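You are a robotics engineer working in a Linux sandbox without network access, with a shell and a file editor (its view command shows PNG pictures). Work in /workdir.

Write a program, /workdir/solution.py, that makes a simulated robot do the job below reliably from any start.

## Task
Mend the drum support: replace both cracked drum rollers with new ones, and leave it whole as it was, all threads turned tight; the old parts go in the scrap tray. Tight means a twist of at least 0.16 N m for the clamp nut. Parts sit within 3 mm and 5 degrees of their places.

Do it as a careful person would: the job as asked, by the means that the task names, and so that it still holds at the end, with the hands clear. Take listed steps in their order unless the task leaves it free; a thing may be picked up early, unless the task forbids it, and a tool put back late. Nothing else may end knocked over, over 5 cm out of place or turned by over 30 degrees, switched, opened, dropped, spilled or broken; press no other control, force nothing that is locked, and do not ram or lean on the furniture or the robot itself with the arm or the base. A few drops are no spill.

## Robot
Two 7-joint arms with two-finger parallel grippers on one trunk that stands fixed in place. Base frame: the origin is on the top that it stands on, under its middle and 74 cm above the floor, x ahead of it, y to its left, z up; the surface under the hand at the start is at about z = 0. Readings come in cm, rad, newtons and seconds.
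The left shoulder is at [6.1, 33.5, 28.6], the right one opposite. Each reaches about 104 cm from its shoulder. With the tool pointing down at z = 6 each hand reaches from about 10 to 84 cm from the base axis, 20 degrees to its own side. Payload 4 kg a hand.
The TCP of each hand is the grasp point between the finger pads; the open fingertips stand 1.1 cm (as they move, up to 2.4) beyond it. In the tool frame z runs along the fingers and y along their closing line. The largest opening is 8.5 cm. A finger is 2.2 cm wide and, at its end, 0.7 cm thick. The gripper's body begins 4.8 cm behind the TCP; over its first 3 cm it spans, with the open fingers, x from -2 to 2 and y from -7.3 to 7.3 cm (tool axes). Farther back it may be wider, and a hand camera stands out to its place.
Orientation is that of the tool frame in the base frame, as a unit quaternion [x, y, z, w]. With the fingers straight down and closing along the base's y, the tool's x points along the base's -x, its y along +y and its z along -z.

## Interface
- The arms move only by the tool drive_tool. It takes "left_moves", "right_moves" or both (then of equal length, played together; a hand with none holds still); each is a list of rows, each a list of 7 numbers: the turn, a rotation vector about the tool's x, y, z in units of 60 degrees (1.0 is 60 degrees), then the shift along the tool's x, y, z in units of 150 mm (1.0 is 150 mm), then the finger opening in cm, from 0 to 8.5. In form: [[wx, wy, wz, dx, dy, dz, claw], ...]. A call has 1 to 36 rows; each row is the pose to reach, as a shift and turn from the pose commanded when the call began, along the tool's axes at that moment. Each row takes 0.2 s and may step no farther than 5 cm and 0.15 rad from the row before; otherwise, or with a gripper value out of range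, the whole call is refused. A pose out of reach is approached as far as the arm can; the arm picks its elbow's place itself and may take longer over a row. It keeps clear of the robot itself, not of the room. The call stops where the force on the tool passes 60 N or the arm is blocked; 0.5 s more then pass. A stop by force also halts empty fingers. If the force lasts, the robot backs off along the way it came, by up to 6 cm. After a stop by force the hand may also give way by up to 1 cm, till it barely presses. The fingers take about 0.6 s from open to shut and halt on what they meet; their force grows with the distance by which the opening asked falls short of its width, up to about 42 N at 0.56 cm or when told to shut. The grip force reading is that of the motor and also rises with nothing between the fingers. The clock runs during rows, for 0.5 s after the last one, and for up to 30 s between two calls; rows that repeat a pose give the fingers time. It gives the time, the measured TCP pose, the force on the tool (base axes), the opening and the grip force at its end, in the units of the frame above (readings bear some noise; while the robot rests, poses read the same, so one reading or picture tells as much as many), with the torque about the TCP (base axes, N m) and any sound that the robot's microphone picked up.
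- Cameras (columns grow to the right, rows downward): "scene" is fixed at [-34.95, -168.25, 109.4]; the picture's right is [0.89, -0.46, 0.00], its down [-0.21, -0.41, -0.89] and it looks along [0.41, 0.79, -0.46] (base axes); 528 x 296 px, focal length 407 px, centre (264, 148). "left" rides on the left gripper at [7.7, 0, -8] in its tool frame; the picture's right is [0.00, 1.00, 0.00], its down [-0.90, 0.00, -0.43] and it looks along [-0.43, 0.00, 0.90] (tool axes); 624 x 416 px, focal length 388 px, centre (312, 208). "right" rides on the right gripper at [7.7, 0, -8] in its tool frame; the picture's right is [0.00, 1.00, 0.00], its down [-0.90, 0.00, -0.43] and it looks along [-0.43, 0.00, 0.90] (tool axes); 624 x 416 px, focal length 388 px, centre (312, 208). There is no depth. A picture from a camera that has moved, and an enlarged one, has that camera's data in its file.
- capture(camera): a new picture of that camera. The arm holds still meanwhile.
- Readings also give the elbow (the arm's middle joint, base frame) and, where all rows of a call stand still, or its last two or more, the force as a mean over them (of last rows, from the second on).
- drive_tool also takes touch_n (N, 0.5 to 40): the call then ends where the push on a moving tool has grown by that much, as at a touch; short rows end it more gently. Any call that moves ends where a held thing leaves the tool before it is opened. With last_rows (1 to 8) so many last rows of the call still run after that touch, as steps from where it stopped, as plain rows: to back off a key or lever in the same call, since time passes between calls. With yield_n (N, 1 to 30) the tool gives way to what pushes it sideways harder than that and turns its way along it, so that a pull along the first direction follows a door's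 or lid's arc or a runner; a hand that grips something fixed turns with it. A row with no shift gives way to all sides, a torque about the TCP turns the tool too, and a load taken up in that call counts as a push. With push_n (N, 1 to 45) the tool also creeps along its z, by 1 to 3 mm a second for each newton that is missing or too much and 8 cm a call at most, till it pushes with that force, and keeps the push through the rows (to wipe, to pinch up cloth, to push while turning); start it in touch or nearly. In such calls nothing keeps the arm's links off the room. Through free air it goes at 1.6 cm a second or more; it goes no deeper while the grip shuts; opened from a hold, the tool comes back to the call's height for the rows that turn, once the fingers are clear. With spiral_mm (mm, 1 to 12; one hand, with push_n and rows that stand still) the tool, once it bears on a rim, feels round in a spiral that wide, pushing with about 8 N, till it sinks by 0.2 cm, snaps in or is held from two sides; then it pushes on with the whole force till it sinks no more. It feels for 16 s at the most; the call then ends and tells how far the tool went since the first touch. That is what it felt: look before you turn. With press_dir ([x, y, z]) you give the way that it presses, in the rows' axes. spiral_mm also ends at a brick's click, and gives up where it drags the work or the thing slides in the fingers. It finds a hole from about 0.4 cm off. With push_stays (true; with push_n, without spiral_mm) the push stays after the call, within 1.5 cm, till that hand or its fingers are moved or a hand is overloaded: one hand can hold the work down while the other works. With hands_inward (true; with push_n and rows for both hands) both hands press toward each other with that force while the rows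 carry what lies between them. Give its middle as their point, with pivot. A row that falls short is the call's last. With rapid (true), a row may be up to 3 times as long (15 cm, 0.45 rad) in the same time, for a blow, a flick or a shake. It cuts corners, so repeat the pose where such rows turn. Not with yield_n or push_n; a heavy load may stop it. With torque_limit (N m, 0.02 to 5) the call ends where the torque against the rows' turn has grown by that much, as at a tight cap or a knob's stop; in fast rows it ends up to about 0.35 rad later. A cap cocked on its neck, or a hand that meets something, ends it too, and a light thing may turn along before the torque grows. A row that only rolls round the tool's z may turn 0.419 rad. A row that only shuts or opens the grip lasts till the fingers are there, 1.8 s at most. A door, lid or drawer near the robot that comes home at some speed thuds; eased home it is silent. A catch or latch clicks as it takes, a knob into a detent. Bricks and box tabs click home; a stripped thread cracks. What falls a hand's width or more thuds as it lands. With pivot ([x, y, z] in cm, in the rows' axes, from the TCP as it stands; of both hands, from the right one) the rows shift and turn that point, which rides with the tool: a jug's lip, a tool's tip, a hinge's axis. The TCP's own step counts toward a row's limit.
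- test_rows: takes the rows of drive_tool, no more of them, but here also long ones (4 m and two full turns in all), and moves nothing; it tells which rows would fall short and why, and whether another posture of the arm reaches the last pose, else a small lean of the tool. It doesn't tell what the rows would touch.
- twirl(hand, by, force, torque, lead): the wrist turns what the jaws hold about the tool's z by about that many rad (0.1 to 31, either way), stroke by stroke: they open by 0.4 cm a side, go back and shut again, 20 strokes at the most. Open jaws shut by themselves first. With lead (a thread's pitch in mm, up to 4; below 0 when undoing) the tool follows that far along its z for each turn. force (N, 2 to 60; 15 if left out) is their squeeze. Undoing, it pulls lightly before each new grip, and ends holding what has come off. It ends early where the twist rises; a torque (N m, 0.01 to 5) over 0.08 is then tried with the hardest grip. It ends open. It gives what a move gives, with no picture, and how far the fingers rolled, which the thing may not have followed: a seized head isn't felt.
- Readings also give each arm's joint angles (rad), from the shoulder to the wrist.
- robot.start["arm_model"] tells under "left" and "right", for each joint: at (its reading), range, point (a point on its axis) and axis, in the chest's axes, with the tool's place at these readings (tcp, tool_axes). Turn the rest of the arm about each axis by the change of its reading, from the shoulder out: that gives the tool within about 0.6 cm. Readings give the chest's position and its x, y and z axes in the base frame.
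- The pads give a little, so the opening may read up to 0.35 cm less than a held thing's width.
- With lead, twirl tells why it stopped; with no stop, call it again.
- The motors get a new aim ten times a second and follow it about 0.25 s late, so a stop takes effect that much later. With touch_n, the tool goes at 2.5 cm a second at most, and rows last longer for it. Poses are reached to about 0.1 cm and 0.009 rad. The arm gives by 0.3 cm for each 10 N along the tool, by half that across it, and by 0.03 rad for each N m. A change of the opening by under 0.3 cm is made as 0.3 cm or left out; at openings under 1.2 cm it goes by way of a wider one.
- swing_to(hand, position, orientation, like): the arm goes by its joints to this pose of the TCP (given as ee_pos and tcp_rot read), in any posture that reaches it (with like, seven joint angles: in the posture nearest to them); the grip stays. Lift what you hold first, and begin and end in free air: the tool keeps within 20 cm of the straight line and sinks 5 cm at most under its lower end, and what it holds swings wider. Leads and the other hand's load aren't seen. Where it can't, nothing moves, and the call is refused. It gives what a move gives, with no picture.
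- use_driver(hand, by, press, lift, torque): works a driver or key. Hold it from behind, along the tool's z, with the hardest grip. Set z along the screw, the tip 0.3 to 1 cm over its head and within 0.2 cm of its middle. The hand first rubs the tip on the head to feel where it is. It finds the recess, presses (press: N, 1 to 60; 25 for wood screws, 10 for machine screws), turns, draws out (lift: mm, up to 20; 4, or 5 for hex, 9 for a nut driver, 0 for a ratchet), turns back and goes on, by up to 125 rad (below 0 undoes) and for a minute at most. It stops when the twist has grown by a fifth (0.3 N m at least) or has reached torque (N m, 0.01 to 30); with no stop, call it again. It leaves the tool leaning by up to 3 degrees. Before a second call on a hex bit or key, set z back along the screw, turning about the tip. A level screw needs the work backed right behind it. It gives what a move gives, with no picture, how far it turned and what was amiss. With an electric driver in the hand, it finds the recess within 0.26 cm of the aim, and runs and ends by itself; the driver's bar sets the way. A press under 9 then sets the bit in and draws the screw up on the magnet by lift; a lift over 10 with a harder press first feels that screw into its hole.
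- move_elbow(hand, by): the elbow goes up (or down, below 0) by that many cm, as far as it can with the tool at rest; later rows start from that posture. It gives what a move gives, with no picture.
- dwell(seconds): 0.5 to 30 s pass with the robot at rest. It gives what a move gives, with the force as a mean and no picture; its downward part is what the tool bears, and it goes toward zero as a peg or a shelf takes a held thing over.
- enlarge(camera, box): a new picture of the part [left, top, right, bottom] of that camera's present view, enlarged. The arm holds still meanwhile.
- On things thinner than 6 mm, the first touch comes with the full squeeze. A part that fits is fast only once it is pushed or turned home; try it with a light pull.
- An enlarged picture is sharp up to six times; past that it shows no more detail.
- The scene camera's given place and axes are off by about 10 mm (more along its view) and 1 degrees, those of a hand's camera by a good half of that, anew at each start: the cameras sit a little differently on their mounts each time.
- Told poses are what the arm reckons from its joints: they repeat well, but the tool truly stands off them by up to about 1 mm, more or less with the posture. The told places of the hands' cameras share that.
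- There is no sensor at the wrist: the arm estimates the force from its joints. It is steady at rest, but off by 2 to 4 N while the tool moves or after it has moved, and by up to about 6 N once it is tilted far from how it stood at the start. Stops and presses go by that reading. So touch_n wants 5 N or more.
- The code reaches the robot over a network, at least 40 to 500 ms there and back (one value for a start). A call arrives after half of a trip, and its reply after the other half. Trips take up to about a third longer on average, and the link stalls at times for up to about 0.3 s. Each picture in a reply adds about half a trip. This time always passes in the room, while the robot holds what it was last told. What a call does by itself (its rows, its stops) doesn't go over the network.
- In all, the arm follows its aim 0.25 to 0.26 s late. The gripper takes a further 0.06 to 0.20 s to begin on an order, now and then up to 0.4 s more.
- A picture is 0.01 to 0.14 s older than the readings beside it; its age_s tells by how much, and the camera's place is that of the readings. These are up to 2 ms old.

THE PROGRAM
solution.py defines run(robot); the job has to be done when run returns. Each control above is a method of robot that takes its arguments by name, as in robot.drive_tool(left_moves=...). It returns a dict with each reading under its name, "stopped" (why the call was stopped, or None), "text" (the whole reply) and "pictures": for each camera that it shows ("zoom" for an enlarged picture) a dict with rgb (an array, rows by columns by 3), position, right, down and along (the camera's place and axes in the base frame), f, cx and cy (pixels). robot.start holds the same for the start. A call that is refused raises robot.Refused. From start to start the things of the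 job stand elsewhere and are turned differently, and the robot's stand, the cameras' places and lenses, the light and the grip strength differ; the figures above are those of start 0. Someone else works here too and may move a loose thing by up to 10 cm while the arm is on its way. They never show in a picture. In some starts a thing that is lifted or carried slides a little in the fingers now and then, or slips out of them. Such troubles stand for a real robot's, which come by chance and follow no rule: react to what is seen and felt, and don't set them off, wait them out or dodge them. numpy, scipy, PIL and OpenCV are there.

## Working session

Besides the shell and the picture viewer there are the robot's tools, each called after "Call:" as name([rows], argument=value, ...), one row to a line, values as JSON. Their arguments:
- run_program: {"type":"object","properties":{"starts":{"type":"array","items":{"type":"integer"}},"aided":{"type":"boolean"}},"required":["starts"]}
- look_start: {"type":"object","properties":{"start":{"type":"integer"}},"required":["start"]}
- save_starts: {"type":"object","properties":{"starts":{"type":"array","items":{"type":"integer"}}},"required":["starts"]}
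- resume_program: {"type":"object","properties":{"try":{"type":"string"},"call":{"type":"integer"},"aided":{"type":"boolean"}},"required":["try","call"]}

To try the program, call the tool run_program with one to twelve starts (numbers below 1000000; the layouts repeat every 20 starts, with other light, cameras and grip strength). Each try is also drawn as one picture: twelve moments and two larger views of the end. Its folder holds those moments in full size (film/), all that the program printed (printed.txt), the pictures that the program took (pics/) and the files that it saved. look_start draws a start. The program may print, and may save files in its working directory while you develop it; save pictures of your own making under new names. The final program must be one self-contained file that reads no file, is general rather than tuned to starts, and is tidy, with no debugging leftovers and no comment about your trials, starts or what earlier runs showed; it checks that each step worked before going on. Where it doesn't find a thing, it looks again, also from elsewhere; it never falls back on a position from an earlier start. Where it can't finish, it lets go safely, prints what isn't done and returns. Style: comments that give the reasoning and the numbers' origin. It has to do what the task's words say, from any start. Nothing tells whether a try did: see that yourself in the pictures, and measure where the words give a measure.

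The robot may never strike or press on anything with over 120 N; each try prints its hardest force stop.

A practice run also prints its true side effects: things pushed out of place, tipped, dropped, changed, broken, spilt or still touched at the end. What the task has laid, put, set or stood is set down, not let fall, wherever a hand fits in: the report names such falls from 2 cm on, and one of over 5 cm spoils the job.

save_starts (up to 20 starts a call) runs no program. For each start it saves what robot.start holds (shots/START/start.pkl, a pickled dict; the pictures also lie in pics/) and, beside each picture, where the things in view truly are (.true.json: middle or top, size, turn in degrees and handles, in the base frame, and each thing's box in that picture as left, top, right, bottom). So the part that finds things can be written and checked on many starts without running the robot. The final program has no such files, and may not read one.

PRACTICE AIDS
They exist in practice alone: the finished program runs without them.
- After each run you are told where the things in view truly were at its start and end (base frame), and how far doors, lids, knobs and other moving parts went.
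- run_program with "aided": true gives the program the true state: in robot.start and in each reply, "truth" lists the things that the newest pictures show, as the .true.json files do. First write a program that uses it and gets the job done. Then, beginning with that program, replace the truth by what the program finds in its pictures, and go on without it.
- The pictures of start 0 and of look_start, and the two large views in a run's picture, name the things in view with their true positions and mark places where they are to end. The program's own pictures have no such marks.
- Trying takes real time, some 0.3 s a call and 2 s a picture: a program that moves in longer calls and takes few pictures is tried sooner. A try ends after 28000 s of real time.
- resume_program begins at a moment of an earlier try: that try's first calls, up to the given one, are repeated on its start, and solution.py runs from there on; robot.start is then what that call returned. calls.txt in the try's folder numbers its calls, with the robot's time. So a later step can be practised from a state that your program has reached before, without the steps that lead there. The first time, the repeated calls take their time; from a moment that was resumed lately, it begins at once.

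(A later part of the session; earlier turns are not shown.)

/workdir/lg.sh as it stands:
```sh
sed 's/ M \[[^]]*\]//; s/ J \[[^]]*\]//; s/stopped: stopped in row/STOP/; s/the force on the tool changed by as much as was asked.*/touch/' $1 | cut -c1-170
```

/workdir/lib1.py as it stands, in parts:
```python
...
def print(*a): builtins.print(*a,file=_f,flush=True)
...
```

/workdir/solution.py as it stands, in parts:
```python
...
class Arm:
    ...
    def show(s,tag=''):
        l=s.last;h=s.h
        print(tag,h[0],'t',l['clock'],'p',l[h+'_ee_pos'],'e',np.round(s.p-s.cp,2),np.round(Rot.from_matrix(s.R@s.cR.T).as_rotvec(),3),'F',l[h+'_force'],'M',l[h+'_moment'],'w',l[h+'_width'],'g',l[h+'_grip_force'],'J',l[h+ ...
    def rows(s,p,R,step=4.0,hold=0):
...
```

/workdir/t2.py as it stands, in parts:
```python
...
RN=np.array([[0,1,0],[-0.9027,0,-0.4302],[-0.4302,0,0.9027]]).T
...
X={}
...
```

View /workdir/v/a.png

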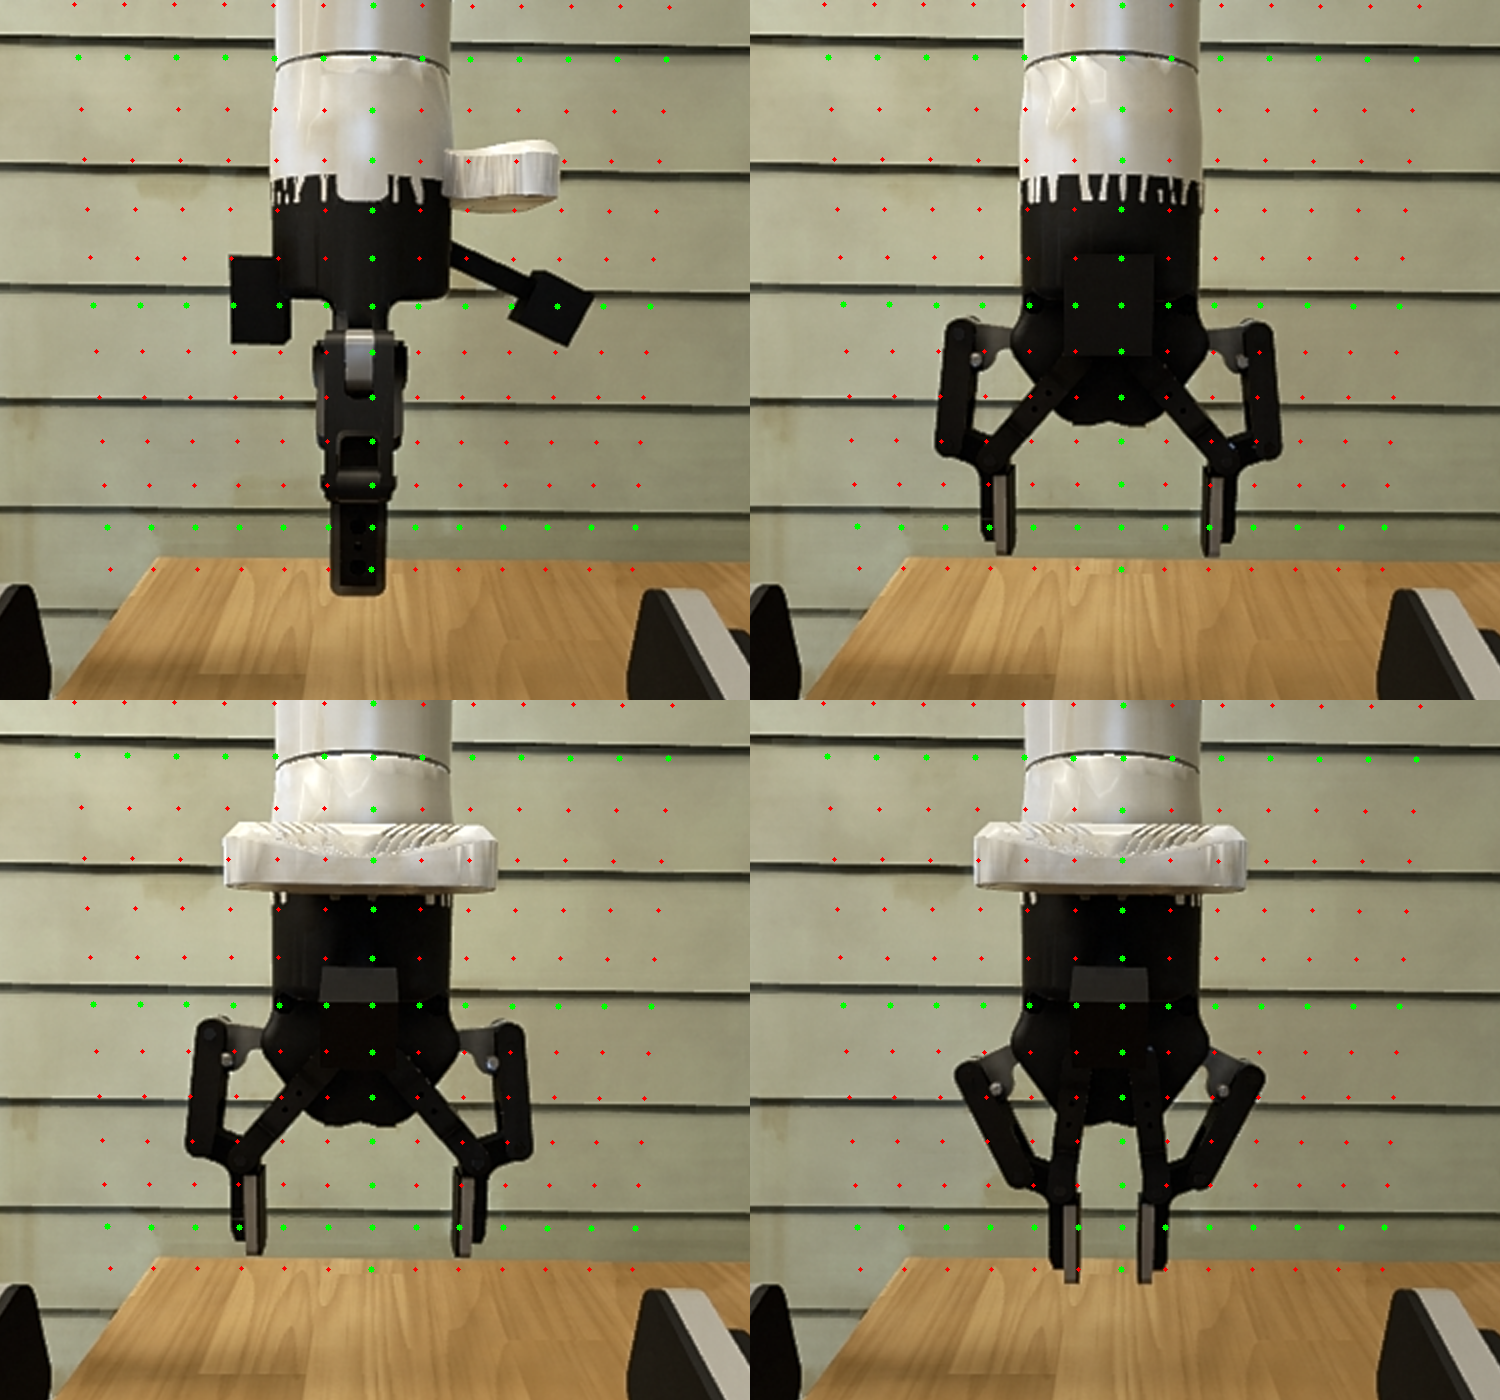

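```bash
mkdir -p /workdir/src && cd /workdir && cat > src/a_head.py <<'E'
"""Replace both rollers of the drum support.

Each axle carries, from the top: clamp nut, tie bar, spacer, roller, thrust washer.  The nuts,
the bar and the spacers are laid on bare spots of the table, the cracked rollers go into the
scrap tray, and the stack is built up again on the new rollers.  The washers stay where they are.

Lengths are in cm and angles in degrees.  Heights count from the table.  The support's own frame
has u along the bar (to the robot's left) and n across it (away from the robot).  Only the shapes
of the parts and of the hand are built in; every place comes from the pictures and from touch.
"""
import itertools
from dataclasses import dataclass

import cv2
import numpy as np
from scipy import ndimage
from scipy.optimize import least_squares
from scipy.spatial import cKDTree
from scipy.spatial.transform import Rotation

UP = np.array([0.0, 0.0, 1.0])

# The support's dimensions.
AXLE_U = (-10.0, 10.0)
TIP_Z = 11.05           # top of the M8 studs
TIP_RADIUS = 0.32       # their flat end
PITCH = 1.25            # mm, M8
THREAD_START = 9.9      # a loose nut's foot rests here, 6.4 turns above the bar
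PLATE_Z = 2.3
PLATE = [(-15, -4.5), (15, -4.5), (15, 4.5), (4, 9.4), (-4, 9.4), (-15, 4.5)]
BATTENS = [[(s * 11.5, -7.1), (s * 15, -7.1), (s * 15, 7.1), (s * 11.5, 7.1)] for s in (-1, 1)]
PULLEY_N, PULLEY_RADIUS, PULLEY_Z = 6.2, 2.2, 6.0
BAR_LENGTH = 23.2
TRAY_SIZE = (19.0, 13.0, 3.0)
TRAY_FLOOR = 0.4
LEAFLET_SLOPE, LEAFLET_Z = 2.0, 26.5    # it leans back behind the support

# The robot's dimensions.
CAMERA_AT = np.array([7.7, 0.0, -8.05])
CAMERA_AXES = np.array([[0, 1, 0], [-0.9027, 0, -0.4302], [-0.4302, 0, 0.9027]]).T
FOCAL, PICTURE = 388.0, np.array([624.0, 416.0])
WRIST = 31.0            # from the wrist's centre to the TCP
REACH = (27.6, 72.4)    # shoulder to wrist, a little short of the folded and the stretched arm

TRAVEL_Z = 15.0         # a held part hangs 2.8 below the TCP at most, so it clears the studs
SURVEY_Z = 34.0         # the fingers clear the leaflet
TOUCH = 6.0             # N; the force reading wanders by up to 4 N while the arm moves
TIGHT = 0.3             # N m; about twice the 0.16 asked for, as the reading is rough
BAR_OFFSET = 3.0        # gripped this far off its middle, one hole lies right under the camera


@dataclass(frozen=True)
class Kind:
    """The shape and looks of a part, and how it is gripped."""
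    name: str
    radius: float       # half of the width between the fingers
    height: float
    seat: float         # height of its foot on the axle
    grip: float         # TCP above its foot: the fingertips then end just above the foot
    opening: float      # of the fingers on the way to it
    bands: tuple        # (inner radius, outer radius, colour, present) as seen from above
    rims: tuple         # (radius, depth below its top) of its sharp circles


NUT = Kind("clamp nut", 1.28, 1.6, 9.1, 2.7, 4.6,
           ((0.6, 1.15, "black", True), (1.8, 2.3, "black", False)),
           ((0.425, 0.0), (1.25, 0.0), (1.25, 1.6)))
SPACER = Kind("spacer", 1.1, 1.4, 6.8, 2.65, 4.4,
              ((0.7, 1.05, "pale", True), (1.7, 2.2, "pale", False)),
              ((0.65, 0.0), (1.1, 0.0), (1.1, 1.4)))
ROLLER_RIMS = ((0.66, 0.0), (1.2, 0.0), (1.95, 0.3))
NEW_ROLLER = Kind("new roller", 2.87, 3.0, 3.8, 2.8, 8.5,
                  ((0.8, 1.7, "blue", True), (2.2, 2.7, "black", True)), ROLLER_RIMS)
OLD_ROLLER = Kind("cracked roller", 2.87, 3.0, 3.8, 2.8, 8.5,
                  ((0.8, 1.7, "orange", True), (2.2, 2.7, "orange", False)), ROLLER_RIMS)
BAR = Kind("tie bar", 1.3, 0.9, 8.2, 2.55, 4.6, (), ((0.5, 0.0),))


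class Trouble(Exception):
    """A step did not work out."""


class Slipped(Trouble):
    """The part is not between the fingers any more."""


def norm(vector):
    return float(np.linalg.norm(vector))


def level_vector(heading):
    return np.array([np.cos(np.radians(heading)), np.sin(np.radians(heading)), 0.0])


def heading_of(vector):
    return float(np.degrees(np.arctan2(vector[1], vector[0])))


def at_height(point, z):
    return np.array([point[0], point[1], z], float)


def nearest_turn(angle, wish, period=360.0):
    """The angle, give or take whole periods, that lies nearest to the wish."""
    return wish + (angle - wish + period / 2) % period - period / 2


def tool_axes(yaw, lean=0.0):
    """Fingers down; the camera looks along the heading `yaw`, and `lean` raises it."""
    return Rotation.from_euler("ZY", [yaw, 180 + lean], degrees=True).as_matrix()


def level_grid(centre, span, step):
    """Points on a level square about the centre."""
    ticks = np.arange(-round(span / step), round(span / step) + 1) * step
    x, y = np.meshgrid(ticks, ticks, indexing="ij")
    return np.stack([x, y, np.zeros_like(x)], -1) + centre


def hand_boxes(opening):
    """The hand as boxes (low corner, high corner) in the tool's frame; the fingers come first."""
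    half = opening / 2
    tip = np.interp(opening, [2.6, 4.5, 5.8, 8.5], [2.4, 2.2, 1.97, 1.1])
    side = max(half + 3.2, 6.3)
    return np.array([
        [(-1.1, half, tip - 4), (1.1, half + 1.1, tip)],
        [(-1.1, -half - 1.1, tip - 4), (1.1, -half, tip)],
        [(-1.8, half, -9.5), (1.8, side, tip - 3.8)],           # linkages
        [(-1.8, -side, -9.5), (1.8, -half, tip - 3.8)],
        [(-2, -4, -10), (2, 4, -4.8)],                          # palm
        [(-5.7, -1.7, -12.5), (10.3, 1.7, -8)],                 # camera and its mount
        [(3, -4.7, -17), (8, 4.7, -14)],                        # housing at the wrist
        [(-3.8, -3.8, -WRIST), (3.8, 3.8, -10)]])


E
cat > src/b_see.py <<'E'
# ------------------------------------------------------------------------------------------ seeing

class View:
    """A picture from a hand's camera.  It follows that arm's calibration as that improves."""

    def __init__(self, arm, picture):
        self.arm = arm
        self.tcp = arm.told_position
        # The camera's axes are told with more digits than the tool's.
        told = np.stack([picture["right"], picture["down"], picture["along"]], 1)
        self.tool = told @ CAMERA_AXES.T
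        self.focal, self.centre = picture["f"], np.array([picture["cx"], picture["cy"]])
        self.rgb = cv2.GaussianBlur(np.asarray(picture["rgb"], np.float32), (0, 0), 0.8)
        self.fingers = hand_boxes(arm.width)[:4]
        self.load = arm.load_boxes()
        self.masks = self.classify()

    def classify(self):
        """Colour masks.  Log ratios don't depend on the light's strength, and comparing with
        the table's wood takes out the camera's colour cast."""
        red, green, blue = np.moveaxis(np.log(self.rgb + 4), -1, 0)
        tone = np.stack([red - green, green - blue, (red + green + blue) / 3], -1)
        woody = np.all((tone > (0.0, 0.2, 4.2)) & (tone < (0.42, 0.62, 6)), -1)
        if woody.mean() > 0.25 and self.focal < 1.2 * FOCAL:
            self.arm.wood = np.median(tone[woody], 0)
        redder, yellower, lighter = np.moveaxis(tone - self.arm.wood, -1, 0)
        warmer = redder + yellower
        return {
            "wood": (abs(redder) < 0.17) & (abs(yellower) < 0.2) & (warmer > -0.22)
            & (lighter > -0.8),
            "pale": (warmer < -0.22) & (warmer > -1.0) & (lighter > -0.3),
            "black": (warmer < -0.1) & (lighter < -0.6) | (lighter < -1.8),
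            "blue": blue - red > 0.45,
            "orange": (redder > 0.22) & (yellower > 0.12) & (redder < yellower + 0.55),
            "red": (redder > 0.55) & (redder > yellower + 0.65)}

    def local(self, points):
        return (points - self.tcp + self.arm.table * UP) @ self.tool

    def eye(self):
        return self.tcp - self.arm.table * UP + self.tool @ (CAMERA_AT + self.arm.mount[:3])

    def pixels(self, points, mount=None):
        mount = self.arm.mount if mount is None else mount
        rays = camera_rays(self.local(points), mount)
        return rays[..., :2] / np.maximum(rays[..., 2:], 0.1) * self.focal + self.centre

    def sample(self, image, points):
        pixels = (self.pixels(points) - 0.5).astype(np.float32)
        rows = pixels.reshape(-1, pixels.shape[-2], 2)
        values = cv2.remap(image, rows, None, cv2.INTER_LINEAR, borderMode=cv2.BORDER_REPLICATE)
        return values.reshape(*points.shape[:-1], *image.shape[2:])

    def shows(self, points, past_load=True):
        """Which points lie in the picture and aren't behind a finger or the held part."""
        pixels = self.pixels(points)
        seen = np.all((pixels > 1) & (pixels < np.array(self.rgb.shape[1::-1]) - 1), -1)
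        eye = CAMERA_AT + self.arm.mount[:3]
        rays = self.local(points) - eye + 1e-9
        for low, high in [*self.fingers, *(self.load if past_load else [])]:
            a, b = (low - 0.15 - eye) / rays, (high + 0.15 - eye) / rays
            seen &= np.minimum(a, b).max(-1) > np.minimum(np.maximum(a, b).min(-1), 1)
        return seen

    def colour(self, name, points):
        return self.sample(self.masks[name].astype(np.float32), points) > 0.5


def camera_rays(local, mount):
    """From the tool's frame to the camera's; `mount` is the shift and turn of its mounting."""
    return (local - CAMERA_AT - mount[:3]) @ CAMERA_AXES @ Rotation.from_rotvec(mount[3:]).as_matrix()


def find_round(view, kind, around, span):
    """Where the colours of a round part show, standing at the height of `around`; best first."""
    step = 0.15
    grid = level_grid(around + kind.height * UP, span + 3, step)
    seen = view.shows(grid).astype(np.float32)
    radii = np.linalg.norm(level_grid(np.zeros(3), 3, step), axis=-1)
    score = np.ones(seen.shape)
    for inner, outer, colour, present in kind.bands:
        band = ((radii >= inner) & (radii <= outer)).astype(np.float32)
        band /= band.sum()
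        agrees = (view.colour(colour, grid) == present) * seen
        # Up to a quarter of a band may be hidden at no cost.
        score *= cv2.filter2D(agrees, -1, band) / np.maximum(cv2.filter2D(seen, -1, band), 0.75)
    score = ndimage.gaussian_filter(score, 1.0)
    peaks = (score > 0.55) & (score == ndimage.maximum_filter(score, int(3 * kind.radius / step)))
    peaks &= np.linalg.norm((grid - around)[..., :2], axis=-1) < span
    return list(grid[peaks][np.argsort(-score[peaks])] - kind.height * UP)


def fit_rims(view, top, rims, span=0.75):
    """Shift a set of level circles till they lie on the picture's edges.

    Returns the middle of the top and how clear the edges are.  The contrast is averaged over
    sectors and its root is taken, so an edge that goes all round beats a strong piece of one."""
    angles = np.linspace(0, 2 * np.pi, 64, endpoint=False).reshape(16, 4)
    outward = np.stack([np.cos(angles), np.sin(angles), 0 * angles], -1)
    toward_eye = at_height(view.eye() - top, 0) / norm(view.eye() - top)
    points, normals = [], []
    for radius, depth in rims:
        circle = outward * radius - depth * UP
        usable = view.shows(top + circle, past_load=False).all(-1)
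        if depth > 1:       # of a foot, only the side toward the camera shows
            usable &= (outward @ toward_eye).min(-1) > 0.1
        points.append(circle[usable])
        normals.append(outward[usable])
    points, normals = np.concatenate(points), np.concatenate(normals)
    if len(points) < 8:
        return top, 0.0
    image = np.sqrt(view.rgb)
    for reach, step, gap in ((span, 0.05, 0.06), (0.07, 0.007, 0.03)):
        centres = level_grid(top, reach, step).reshape(-1, 1, 3)
        inside, outside = (view.sample(image, centres + (points + side * normals).reshape(-1, 3))
                           for side in (-gap, gap))
        contrast = (inside - outside).reshape(len(centres), -1, 4, 3).mean(2)
        score = np.sqrt(np.sqrt((contrast ** 2).mean(-1))).mean(-1)
        top = centres[score.argmax(), 0]
    return top, float(score.max())


def find_slab(views, colour, size, around, span):
    """Match a block of one colour that lies at the height of `around`.

    Returns its middle, the heading of its length and the share of it that shows the colour.
    Only within the true outline do both the foot's plane and the top's plane show that colour."""
    step = 0.25
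    length, width, height = size
    grid = level_grid(around, span + length / 2, step)
    votes = np.zeros(grid.shape[:2], np.float32)
    for view in views:
        top = grid + height * UP
        matches = view.colour(colour, grid) & view.colour(colour, top)
        votes += (view.shows(grid) & view.shows(top)) * np.where(matches, 1, -1)
    votes = np.sign(votes)
    patch = level_grid(np.zeros(3), np.hypot(length, width) / 2, step)
    best = (-np.inf, around, 0.0)
    for heading in np.arange(0, 180, 2.0):
        block = ((abs(patch @ level_vector(heading)) < length / 2)
                 & (abs(patch @ level_vector(heading + 90)) < width / 2)).astype(np.float32)
        score = cv2.filter2D(votes, -1, block / block.sum(), borderType=cv2.BORDER_CONSTANT)
        if score.max() > best[0]:
            best = (score.max(), grid.reshape(-1, 3)[score.argmax()], heading)
    return best[1], best[2], float(best[0])


def find_studs(view):
    """The support shows as two black nuts one axle distance apart with the orange bar between."""
    nuts = find_round(view, NUT, at_height(view.tcp, NUT.seat), 45)
    for a, b in itertools.combinations(nuts, 2):
        between = a + np.linspace(0.15, 0.85, 30)[:, None] * (b - a)
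        if (abs(norm(b - a) - (AXLE_U[1] - AXLE_U[0])) < 1.5
                and view.colour("orange", between).mean() > 0.7):
            return at_height(a, TIP_Z), at_height(b, TIP_Z)
    return None


E
cat > off.py <<'E'
import pickle,numpy as np,cv2,json
exec(open('src/a_head.py').read()+open('src/b_see.py').read())
class FA:
    def __init__(s,p,w,mount=None):
        s.told_position=np.array(p,float);s.width=w;s.mount=np.zeros(6) if mount is None else mount;s.table=0.;s.wood=np.array([0.22,0.42,4.95])
    def load_boxes(s): return []
def startview(s,h):
    st=pickle.load(open(f'shots/{s}/start.pkl','rb'))
    return View(FA(st[h+'_ee_pos'],8.5),st['pictures'][h])
COL=dict(wood=(60,90,120),pale=(255,255,255),black=(0,160,0),blue=(255,100,0),orange=(0,160,255),red=(0,0,255))
def lab(v):
    im=np.zeros(v.rgb.shape,np.uint8)
    for k,c in COL.items(): im[v.masks[k]]=c
    return im
def tile(ims,cols,W,out='v/a.png'):
    ims=[cv2.resize(i,(W,int(i.shape[0]*W/i.shape[1])),interpolation=cv2.INTER_AREA if W<i.shape[1] else cv2.INTER_CUBIC) for i in ims]
    H=max(i.shape[0] for i in ims);ims=[np.pad(i,((0,H-i.shape[0]),(0,0),(0,0))) for i in ims]
    ims+=[ims[0]*0]*(-len(ims)%cols)
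    cv2.imwrite(out,np.vstack([np.hstack(ims[i:i+cols]) for i in range(0,len(ims),cols)]))
E
cat > t4.py <<'E'
from off import *
import time
ims=[]
for s in range(20):
    o=[]
    for h in('left','right'):
        v=startview(s,h);t=time.time()
        r=find_studs(v)
        o.append(None if r is None else np.round(np.r_[r[0][:2],r[1][:2]],1).tolist())
        ro=find_round(v,NEW_ROLLER,at_height(v.tcp,0),50)
        o.append([np.round(x[:2],1).tolist() for x in ro])
        if h=='right':
            c,hd,sc=find_slab([v],'red',TRAY_SIZE,at_height(v.tcp,0),30);o.append((np.round(c[:2],1).tolist(),float(hd),round(sc,2)))
        if (s+(h=='left'))%2: ims.append(lab(v))
    print(s,*o,round(time.time()-t,1))
tile(ims,5,320)
E
python t4.py
```

```text
0 [55.5, 10.0, 54.8, -9.5] [[72.8, 28.0], [44.9, 5.4]] None [] ([55.1, -29.6], 0.0, 0.99) 1.0
1 None [[41.8, 38.0], [69.1, 31.0]] [55.1, -15.0, 55.0, 4.8] [] ([55.1, -34.0], 0.0, 0.94) 1.0
2 [54.8, 5.4, 54.2, -13.7] [[58.1, 36.2], [58.5, 19.1]] [54.5, -14.9, 54.1, 4.7] [] ([55.0, -34.1], 0.0, 0.92) 1.0
3 None [[51.2, 22.5]] [55.6, -15.1, 55.4, 4.4] [] ([55.9, -34.3], 0.0, 0.89) 1.0
4 None [[70.7, 24.3], [45.8, 29.4]] [60.1, -10.1, 59.7, 9.4] [[69.6, 23.5]] ([60.6, -29.3], 0.0, 0.95) 1.0
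5 [55.1, 15.7, 54.5, -3.9] [[50.6, 42.7], [62.3, 27.6]] [55.6, -5.0, 55.1, 14.1] [] ([55.7, -23.8], 0.0, 0.87) 1.0
6 [60.2, 10.4, 59.5, -9.1] [[74.5, 27.3], [39.2, 15.5]] [60.0, -10.0, 59.7, 9.5] [] ([60.6, -29.1], 0.0, 0.89) 1.0
7 None [] None [] ([55.8, -6.5], 44.0, 0.96) 1.0
8 [55.1, 14.8, 54.7, -4.2] [[66.1, 47.8], [62.2, 24.9]] [54.4, -4.3, 53.8, 15.0] [[61.7, 25.8]] ([54.3, -23.3], 0.0, 0.91) 1.0
9 None [[57.5, 20.0], [41.3, 21.1]] None [] ([55.2, -34.7], 0.0, 0.99) 1.0
10 None [] [41.7, 0.1, 27.7, 13.6] [] ([55.2, -13.0], 48.0, 0.82) 1.0
11 None [[47.1, 18.3]] None [] ([59.5, -28.7], 0.0, 0.92) 1.0
12 [59.4, -9.4, 59.4, 10.2] [[70.7, 7.6]] None [] ([60.6, -28.6], 0.0, 0.8) 1.0
13 None [] None [[52.0, -10.5]] ([59.7, -34.0], 0.0, 0.91) 1.0
14 None [[50.8, 38.7], [57.9, 24.8]] [59.8, -10.2, 59.2, 9.3] [] ([59.6, -29.5], 0.0, 0.95) 1.0
15 None [[59.4, 28.7]] None [] ([60.2, -30.1], 0.0, 0.85) 1.0
16 None [[57.0, 15.3], [37.2, 5.0]] None [] ([54.8, -34.3], 0.0, 0.85) 1.0
17 None [[53.4, 48.5], [67.1, 26.6]] None [] ([54.6, -23.1], 0.0, 0.82) 1.0
18 [59.5, 5.6, 59.2, -13.3] [[63.8, 20.4]] None [] ([59.4, -34.2], 0.0, 0.94) 1.0
19 None [[71.9, 28.6], [56.0, 22.0]] None [] ([60.3, -28.0], 0.0, 0.44) 1.0
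```

View /workdir/v/a.png

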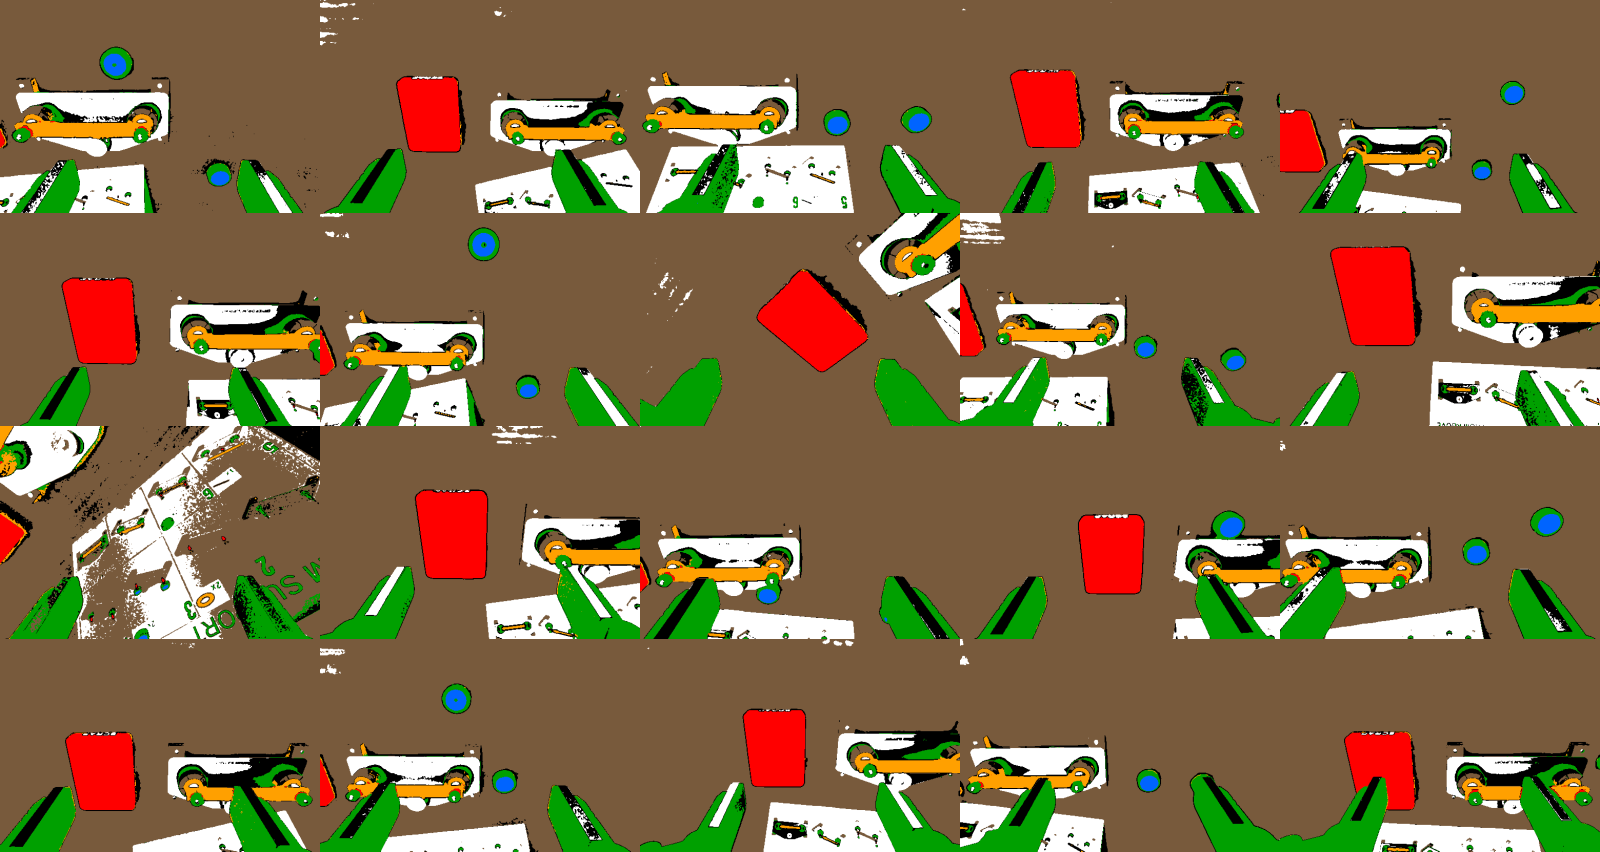

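```bash
cd /workdir && python - <<'E'
import re
s=open('src/b_see.py').read()
s=s.replace('''            self.arm.wood = np.median(tone[woody], 0)
''','''            # Paper in warm light can pass for pale wood, so the warmer pixels count.
            woody &= red - blue > np.percentile((red - blue)[woody], 85) - 0.25
            self.arm.wood = np.median(tone[woody], 0)
''')
open('src/b_see.py','w').write(s)
E
cat > t5.py <<'E'
from off import *
import t2,time
M={h:np.r_[t2.RN@t2.X[h][:3],t2.X[h][3:6]] for h in t2.X}
K={'clamp nut':NUT,'axle spacer':SPACER,'drum roller':NEW_ROLLER,'cracked drum roller':OLD_ROLLER}
arms={}
for f in('exp6.pkl','exp7.pkl'):
  for i,l in enumerate(pickle.load(open(f,'rb'))):
    a=arms.setdefault(l['hand'],FA(l['p'],l['w'],M[l['hand']]));a.told_position=l['p'];a.width=l['w']
    v=View(a,l['pic'])
    for t in l['truth'] or []:
        if t['name'] in K:
            k=K[t['name']];c=np.array(t['centre']);top=c+UP*k.height/2;foot=c-UP*k.height/2
            if not v.shows(top[None])[0] or norm((c-l['p'])[:2])>16: continue
            if 3.5<foot[2]<8 and f=='exp7.pkl':continue
            r=find_round(v,k,foot,3)
            p,sc=fit_rims(v,(r[0]+UP*k.height if r else top+[0.3,0.3,0]),k.rims)
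            print(f[3],i,l['hand'][0],'z' if v.focal>500 else ' ',k.name[:9],np.round(c-l['p'],1),'coarse',np.round(r[0]-foot,2)[:2] if r else None,'fine',np.round(p-top,2)[:2],round(sc,2))
        if t['name']=='tie bar':
            c=np.array(t['centre'])
            if c[2]<1 and v.focal<500 and v.shows(c[None])[0]:
                p,hd,sc=find_slab([v],'orange',(BAR_LENGTH,2.6,.9),at_height(c,0),12);print(f[3],i,'bar',np.round(p-c,2)[:2],hd,round(sc,2))
            for e in(-1,1):
                top=c+e*10*level_vector(t['yaw'])+UP*.45
                if v.shows(top[None])[0] and abs(c[2]-8.6)>.2 and norm((top-l['p'])[:2])<16:
                    p,sc=fit_rims(v,top+[.3,.3,0],BAR.rims);print(f[3],i,'  hole',np.round(top-l['p'],1),np.round(p-top,2)[:2],round(sc,2))
E
python t5.py
```

```text
6 0 r   new rolle [-10.2   5.1 -13.6] coarse [0.45 0.  ] fine [0.1  0.01] 1.32
6 0 r   cracked r [ -0.1 -10.   -9.8] coarse None fine [0.84 0.38] 0.37
6 1 r   new rolle [-10.1   5.1  -8.9] coarse [0.45 0.15] fine [0.11 0.04] 1.4
6 2 r   new rolle [-10.1   5.1 -12.9] coarse [0.45 0.  ] fine [0.11 0.04] 1.35
6 2 r   cracked r [  0.  -10.   -9.1] coarse None fine [1.12 0.54] 0.23
6 3 r   new rolle [  9.9   5.2 -12.9] coarse [-0.3   0.15] fine [ 0.04 -0.01] 1.28
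6 4 bar [-0.25 12.75] 92.0 0.26
6 5 bar [0. 0.] 90.0 0.91
6 5   hole [ -0.1  10.  -15.1] [-0.01 -0.05] 1.31
6 5   hole [ -0.1 -10.  -15.1] [-0.06  0.06] 1.34
6 5 r   new rolle [  9.8   5.1 -14.5] coarse [-0.6  -0.15] fine [-0.01  0.  ] 0.95
6 6 r   spacer [-0.1 -0.  -7.4] coarse [-0.45  0.  ] fine [-0.06 -0.04] 1.4
6 6 r   cracked r [-0.1 -0.  -9.6] coarse [-0.45  0.  ] fine [-0.01  0.  ] 0.8
6 7 r z spacer [-0.1 -0.  -7.4] coarse [-0.45  0.  ] fine [-0.04 -0.04] 1.79
6 7 r z cracked r [-0.1 -0.  -9.6] coarse [-0.45  0.  ] fine [0.06 0.02] 0.85
6 8 r z spacer [-0.1  0.1 -1.9] coarse None fine [-0.05 -0.09] 1.32
6 8 r z cracked r [-0.1 -0.  -4.1] coarse None fine [ 1.05 -0.06] 0.98
6 9 r   spacer [-0.1  0.1 -1.9] coarse None fine [-0.04 -0.06] 1.12
6 9 r   cracked r [-0.1 -0.  -9.1] coarse [-0.3  0. ] fine [-0.05 -0.05] 0.89
6 10 r z spacer [-0.1  0.1 -1.9] coarse None fine [-0.04 -0.06] 1.35
6 11 r   spacer [-0.1  0.1 -7.4] coarse [0. 0.] fine [ 0.06 -0.06] 1.62
6 11 r   clamp nut [ 0.   6.  -7.3] coarse [-0.15 -0.15] fine [ 0.03 -0.02] 1.21
6 12 r z spacer [-0.1  0.1 -7.4] coarse [ 0.   -0.15] fine [ 0.05 -0.06] 2.11
6 13 r   cracked r [ 0.   0.1 -9.7] coarse [-0.3  0. ] fine [ 0.01 -0.07] 0.91
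6 14 r z cracked r [ 0.   0.1 -9.7] coarse [-0.3  0. ] fine [-0.04 -0.06] 1.1
6 15 r   cracked r [-0.   0.1 -1.3] coarse [-0.6  0. ] fine [-0.16 -0.07] 0.77
6 16 r   cracked r [ 0.   0.1 -1.4] coarse [-0.45 -0.15] fine [-0.05 -0.11] 1.01
6 17 r   cracked r [ 0.1 -0.  -1.4] coarse [-0.45  0.  ] fine [-0.07 -0.04] 1.15
6 22 r   new rolle [ 0.2  0.1 -1.3] coarse [-0.6  0. ] fine [-0.09 -0.1 ] 1.15
6 23 r   new rolle [ 0.2  0.  -1.3] coarse [-0.75  0.  ] fine [-0.13 -0.03] 1.13
6 24 r   new rolle [ 0.2 -0.  -1.3] coarse [-0.75  0.  ] fine [-0.09 -0.01] 1.12
6 25 r   new rolle [ 0.1  0.  -1.3] coarse [-0.75  0.  ] fine [-0.02 -0.04] 1.13
6 26 r   new rolle [ 0.1 -0.  -1.3] coarse [-0.6  0. ] fine [ 0.03 -0.01] 1.12
6 27 r   new rolle [ 0.1  0.  -1.2] coarse [-0.6  0. ] fine [-0.06 -0.03] 1.15
6 28 r   new rolle [ 0.   0.  -9.8] coarse [-0.3  0. ] fine [-0.01  0.01] 0.85
6 29 r   new rolle [ 0.   0.  -9.7] coarse [-0.3  0. ] fine [-0.01  0.01] 0.86
6 29 r   spacer [ 0.   0.  -1.9] coarse None fine [-0.03 -0.01] 1.13
6 30 r   new rolle [-0.3  0.  -8.4] coarse [-0.45  0.  ] fine [-0.01 -0.01] 0.84
6 30 r   spacer [ 0.  0. -2.] coarse None fine [0.01 0.  ] 1.2
6 31 r   new rolle [-0.2 -0.  -6.4] coarse [-0.45  0.  ] fine [-0.01 -0.01] 0.79
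6 31 r   spacer [ 0.1  0.1 -1.9] coarse None fine [-0.1  -0.06] 1.35
6 32 r   new rolle [-0.   0.1 -5.2] coarse None fine [ 0.23 -0.16] 0.81
6 32 r   spacer [ 0.1  0.1 -2. ] coarse None fine [-0.03 -0.04] 1.25
6 33 r   new rolle [ 0.   0.  -4.1] coarse None fine [-0.46 -0.16] 0.73
6 33 r   spacer [ 0.1  0.  -1.9] coarse None fine [-0.09 -0.02] 1.07
6 34 r   new rolle [ 0.  -0.  -9.8] coarse None fine [ 0.75 -0.04] 1.02
6 34 r   spacer [ 0.1 -0.  -7.6] coarse [-0.45  0.  ] fine [-0.11  0.  ] 1.42
7 0 bar [0.  5.5] 92.0 0.63
7 0   hole [ -0.1   7.  -14. ] [ 0.07 -0.09] 1.52
7 0   hole [ -0.1 -13.  -14. ] [0.06 0.07] 1.27
7 1 bar [ 0.   15.75] 90.0 0.23
7 1   hole [-0.   7.  -1.5] [-0.04 -0.06] 1.85
7 2   hole [-0.   7.  -1.6] [-0.01 -0.06] 1.7
7 3   hole [-0.   7.  -1.6] [-0.01 -0.07] 1.91
7 4   hole [-0.   6.9 -1.5] [-0.02 -0.01] 1.96
7 5   hole [ 0.   7.  -1.5] [-0.07 -0.07] 1.93
7 10 r z clamp nut [ 0.1  0.1 -5.5] coarse [-0.3  0. ] fine [ 0.   -0.02] 1.14
7 11 r z clamp nut [ 0.1  0.  -1.6] coarse [-0.45 -0.15] fine [-0.05 -0.04] 0.97
7 12 r z clamp nut [ 0.1 -0.  -1.5] coarse [-0.45  0.15] fine [-0.09  0.01] 1.04
7 13 r z clamp nut [ 0.1  0.  -1.6] coarse [-0.45 -0.15] fine [-0.09 -0.05] 1.03
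7 14 r z clamp nut [ 0.   0.  -1.6] coarse [-0.3  -0.15] fine [-0.01 -0.04] 0.97
7 15 r z clamp nut [ 0.1 -0.  -1.6] coarse [-0.3  0. ] fine [-0.02 -0.01] 0.97
7 16 r z clamp nut [ 0.1  0.  -1.6] coarse [-0.3  -0.15] fine [ 0.02 -0.04] 1.04
7 17 r z clamp nut [ 0.1  0.  -1.6] coarse [-0.3  -0.15] fine [-0.03 -0.04] 1.03
7 18 r z clamp nut [-0.1 -0.1 -2. ] coarse [0.15 0.  ] fine [ 0.05 -0.02] 1.83
7 19 r z clamp nut [-0.   0.  -2.1] coarse [-0.15  0.  ] fine [-0.04 -0.06] 1.13
7 20 r z clamp nut [ 0.1  0.  -2.1] coarse [-0.3   0.15] fine [-0.09 -0.04] 1.47
7 21 r z clamp nut [ 0.  -0.  -2.2] coarse [ 0.   -0.15] fine [-0.03 -0.06] 1.3
7 22 r z clamp nut [ 0.  -0.  -2.2] coarse None fine [ 0.04 -0.05] 1.06
```

```bash
cd /workdir && python - <<'E'
s=open('src/b_see.py').read()
s=s.replace('''    grid = level_grid(around + kind.height * UP, span + 3, step)
    seen''','''    middle = (kind.height - 0.7) * UP       # its sides and hollows show too, below its top
    grid = level_grid(around + middle, span + 3, step)
    seen''').replace('''np.argsort(-score[peaks])] - kind.height * UP)''','''np.argsort(-score[peaks])] - middle)''')
open('src/b_see.py','w').write(s)
s=open('src/a_head.py').read()
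s=s.replace("from scipy.spatial import cKDTree\n","")
open('src/a_head.py','w').write(s)
E
cat > src/c_arm.py <<'E'
# ------------------------------------------------------------------------------------------ moving

class Arm:
    """One arm with its camera.  Yaw is kept unwrapped, since the last joint has end stops."""

    def __init__(self, robot, side):
        self.robot, self.side = robot, side
        self.sign = 1 if side == "left" else -1
        self.shoulder = np.array([6.1, self.sign * 33.5, 28.6])
        self.mount = np.zeros(6)        # error of the camera's told place and axes
        self.table = 0.0                # the table's height as this arm reckons it
        self.studs = None               # the studs' tips as this arm reckons them
        self.wood = np.array([0.2, 0.42, 5.0])      # tone of the table, till a picture tells it
        self.part, self.hold = None, None           # what it holds; its foot in the tool's frame
        self.opening, self.lean = 8.5, 0.0
        self.reply = robot.start
        self.adopt_pose()

    @property
    def told_position(self):
        return np.array(self.reply[self.side + "_ee_pos"], float)

    @property
    def position(self):
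        return self.told_position - self.table * UP

    @property
    def axes(self):
        return Rotation.from_quat(self.reply[self.side + "_tcp_rot"]).as_matrix()

    @property
    def width(self):
        return self.reply[self.side + "_width"]

    def yaw_at(self, point, turn):
        """The yaw with the last joint `turn` away from one end stop; 10 to 330 is its range."""
        return heading_of(point - self.shoulder) + self.sign * turn

    def adopt_pose(self):
        """Take the measured pose as the commanded one, as the robot does after a stop."""
        self.aim, self.aim_axes = self.position, self.axes
        roll = np.degrees(self.reply[self.side + "_joint angles"][6])
        self.yaw = nearest_turn(heading_of(self.axes[:, 1]) - 90, self.yaw_at(self.aim, 170 - roll))

    def strain(self, tcp, yaw=0.0, lean=0.0):
        """0 in mid reach and 1 at its ends, on the way between this pose and the travel height."""
        wrists = [at_height(tcp, z) - WRIST * tool_axes(yaw, lean)[:, 2]
                  for z in (tcp[2], max(tcp[2], TRAVEL_Z))]
        return max(abs(2 * norm(w - self.shoulder) - sum(REACH)) for w in wrists) / np.ptp(REACH)

    def load_boxes(self):
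        if self.part is None:
            return []
        kind = self.part.kind
        half = np.array([BAR_LENGTH / 2 if kind is BAR else kind.radius, kind.radius, 0])
        return [(self.hold - half - kind.height * UP, self.hold + half)]

    def look(self, at=None, radius=0.0):
        """A picture; with `at`, enlarged (four times at most) to this radius about that point."""
        if at is not None:
            ray = camera_rays((at - self.position) @ self.axes, self.mount)
            half = PICTURE / 2 * np.clip(FOCAL * radius / ray[2] / (PICTURE[1] / 2), 0.25, 1)
            middle = np.clip(PICTURE / 2 + FOCAL * ray[:2] / ray[2], half, PICTURE - half)
            box = [int(round(edge)) for edge in (*(middle - half), *(middle + half))]
            if half[1] < 0.4 * PICTURE[1]:
                return View(self, self.robot.enlarge(camera=self.side, box=box)["pictures"]["zoom"])
        return View(self, self.robot.capture(camera=self.side)["pictures"][self.side])

    def drive(self, target, yaw=None, lean=None, step=4.0, rest=0, **options):
        """A straight move.  Returns why it was stopped, or None."""
        yaw, lean = self.yaw if yaw is None else yaw, self.lean if lean is None else lean
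        start, angles = self.aim, np.array([self.yaw, self.lean])
        turn = np.array([yaw, lean]) - angles
        askew = Rotation.from_matrix(self.aim_axes @ tool_axes(*angles).T).as_rotvec()
        # A row may turn by 0.15 rad (8.6 degrees).
        count = 1 + int(max(norm(target - start) / step, (norm(turn) + np.degrees(norm(askew))) / 8))
        poses = [(start + t * (target - start),
                  Rotation.from_rotvec((1 - t) * askew).as_matrix() @ tool_axes(*(angles + t * turn)))
                 for t in [*np.arange(1, count + 1) / count, *[1.0] * rest]]
        most = 20 if norm(turn) > 160 else 36       # rows in a call, which turns under half a turn
        stopped = None
        while poses and not stopped:
            batch, poses = poses[:most], poses[most:]
            rows = [[*Rotation.from_matrix(self.aim_axes.T @ axes).as_rotvec() / np.radians(60),
                     *self.aim_axes.T @ (point - self.aim) / 15, self.opening] for point, axes in batch]
            self.reply = self.robot.drive_tool(
                **{self.side + "_moves": np.array(rows).tolist()}, **options)
            self.aim, self.aim_axes = batch[-1]
            stopped = self.reply["stopped"]
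        self.yaw, self.lean = yaw, lean
        if stopped or "push_n" in options or not self.arrived():
            self.adopt_pose()
        # The pads give by up to 0.35; a narrower reading means that the part is gone.
        if self.part and self.width < 2 * self.part.kind.radius - 0.6:
            name, self.part = self.part.kind.name, None
            raise Slipped(f"the {name} slipped out of the fingers")
        return stopped

    def arrived(self):
        """Whether the tool stands where it was sent, give or take the joints' friction."""
        askew = Rotation.from_matrix(self.axes @ self.aim_axes.T).magnitude()
        return norm(self.position - self.aim) < 0.25 and askew < 0.02

    def go(self, target, yaw=None, lean=None):
        """A move through free air, checked.  Falling short isn't told as a stop."""
        yaw, lean = self.yaw if yaw is None else yaw, self.lean if lean is None else lean
        for _ in range(3):
            stopped = self.drive(target, yaw, lean)
            if not stopped and norm(self.position - target) < 0.25 and abs(self.yaw - yaw) < 1.5:
                return
        raise Trouble(f"the {self.side} hand did not get to {np.round(target, 1)}")

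    def rise(self):
        """Straight up to the travel height; gently at first, as a part may be on its axle."""
        if self.aim[2] < TRAVEL_Z - 0.3:
            self.drive(at_height(self.aim, TRAVEL_Z), step=1.0)

    def feel(self, target):
        """Move slowly toward the target.  Returns whether something was met on the way.
        The force reading wanders, so a touch counts only when it comes again at the same place."""
        yaw, last = self.yaw, None
        for _ in range(8):
            if not self.drive(target, yaw, step=0.35, touch_n=TOUCH):
                return False
            if last is not None and abs(self.position[2] - last) < 0.12:
                break
            last = self.position[2]
        return True

    def set_fingers(self, opening):
        self.opening = min(opening, 8.5)
        self.drive(self.aim, rest=2)

    def release(self):
        """Open just enough to be clear of the part."""
        self.part = None
        self.set_fingers(self.width + 1.4)

    def twirl(self, **options):
        """Returns why the turning stopped, or an empty text."""
        self.reply = self.robot.twirl(hand=self.side, **options)
        self.opening = min(self.width, 8.5)
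        self.adopt_pose()
        return self.reply["stopped"] or ""


E
cat > src/d_room.py <<'E'
# --------------------------------------------------------------------------------------- the table

@dataclass(eq=False)
class Part:
    kind: Kind
    axle: int           # where it belongs: 0 right, 1 left, None for the bar
    at: np.ndarray      # middle of its foot
    fitted: bool        # whether it is on the support
    heading: float = 0.0


def disc(middle, radius):
    points = level_grid(middle, radius, 0.4)
    return points[np.linalg.norm(points - middle, axis=-1) <= radius + 0.1]


def block(middle, heading, length, width, rim=None):
    """Points on a level rectangle; with `rim`, only on a border of that width."""
    along, across = np.meshgrid(np.linspace(-0.5, 0.5, int(length / 0.4) + 1) * length,
                                np.linspace(-0.5, 0.5, int(width / 0.4) + 1) * width)
    keep = np.minimum(length / 2 - abs(along), width / 2 - abs(across)) <= (rim or width)
    return (middle + along[keep][:, None] * level_vector(heading)
            + across[keep][:, None] * level_vector(heading + 90))


class Table:
    """What stands on the table, mapped in the support's frame."""
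    STEP = 0.5

    def __init__(self, studs):
        self.origin = at_height(np.mean(studs, 0), 0)
        self.n = level_vector(nearest_turn(heading_of(studs[1] - studs[0]) + 90,
                                           heading_of(self.origin), 180))
        self.u = np.cross(UP, self.n)
        self.us, self.ns = np.meshgrid(np.arange(-60, 70, self.STEP),
                                       np.arange(-45, 40, self.STEP), indexing="ij")
        self.cells = self.point(self.us[..., None], self.ns[..., None])
        self.bare = np.zeros(self.us.shape, bool)
        self.leaflet = np.zeros(self.us.shape)      # its height over each cell
        self.tray, self.tray_heading = None, 0.0
        self.parts = []

    def point(self, u, n, z=0.0):
        return self.origin + u * self.u + n * self.n + z * UP

    def place(self, point):
        return (point - self.origin) @ self.u, (point - self.origin) @ self.n

    def cell(self, point):
        u, n = self.place(point)
        index = np.round([(u - self.us[0, 0]) / self.STEP, (n - self.ns[0, 0]) / self.STEP])
        return tuple(np.clip(index.astype(int).T, 0, np.array(self.us.shape) - 1).T)

    def within(self, polygon):
        corners = np.array(self.cell(np.array([self.point(*corner) for corner in polygon])))
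        mask = np.zeros(self.us.shape, np.uint8)
        return cv2.fillConvexPoly(mask, corners[::-1].T.astype(np.int32), 1) > 0

    def map_out(self, views):
        """A cell is bare if any view shows wood there.  Behind the support, a large patch that
        is never wood and mostly paper is the leaflet, which rises from its front edge."""
        wood, pale = (np.any([v.shows(self.cells) & v.colour(name, self.cells) for v in views], 0)
                      for name in ("wood", "pale"))
        support = np.any([self.within(outline) for outline in (PLATE, *BATTENS)], 0)
        self.bare = ndimage.binary_closing(wood & ~support)
        paper = ndimage.binary_opening(pale & ~wood & (self.ns > 11), iterations=2)
        labels, count = ndimage.label(paper)
        self.leaflet[:] = 0
        for label in range(1, count + 1):
            outline = np.argwhere(labels == label)[:, ::-1].astype(np.int32)
            if len(outline) * self.STEP ** 2 > 40:
                hull = cv2.fillConvexPoly(np.zeros(paper.shape, np.uint8), cv2.convexHull(outline), 1)
                slope = hull * (np.cumsum(hull, 1) + 1) * self.STEP * LEAFLET_SLOPE
                self.leaflet = np.maximum(self.leaflet, np.minimum(slope, LEAFLET_Z))

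    def obstacles(self, but=None):
        """Points on the tops of everything that a hand could meet."""
        raised = self.leaflet > 0
        things = [self.cells[raised] + self.leaflet[raised][:, None] * UP,
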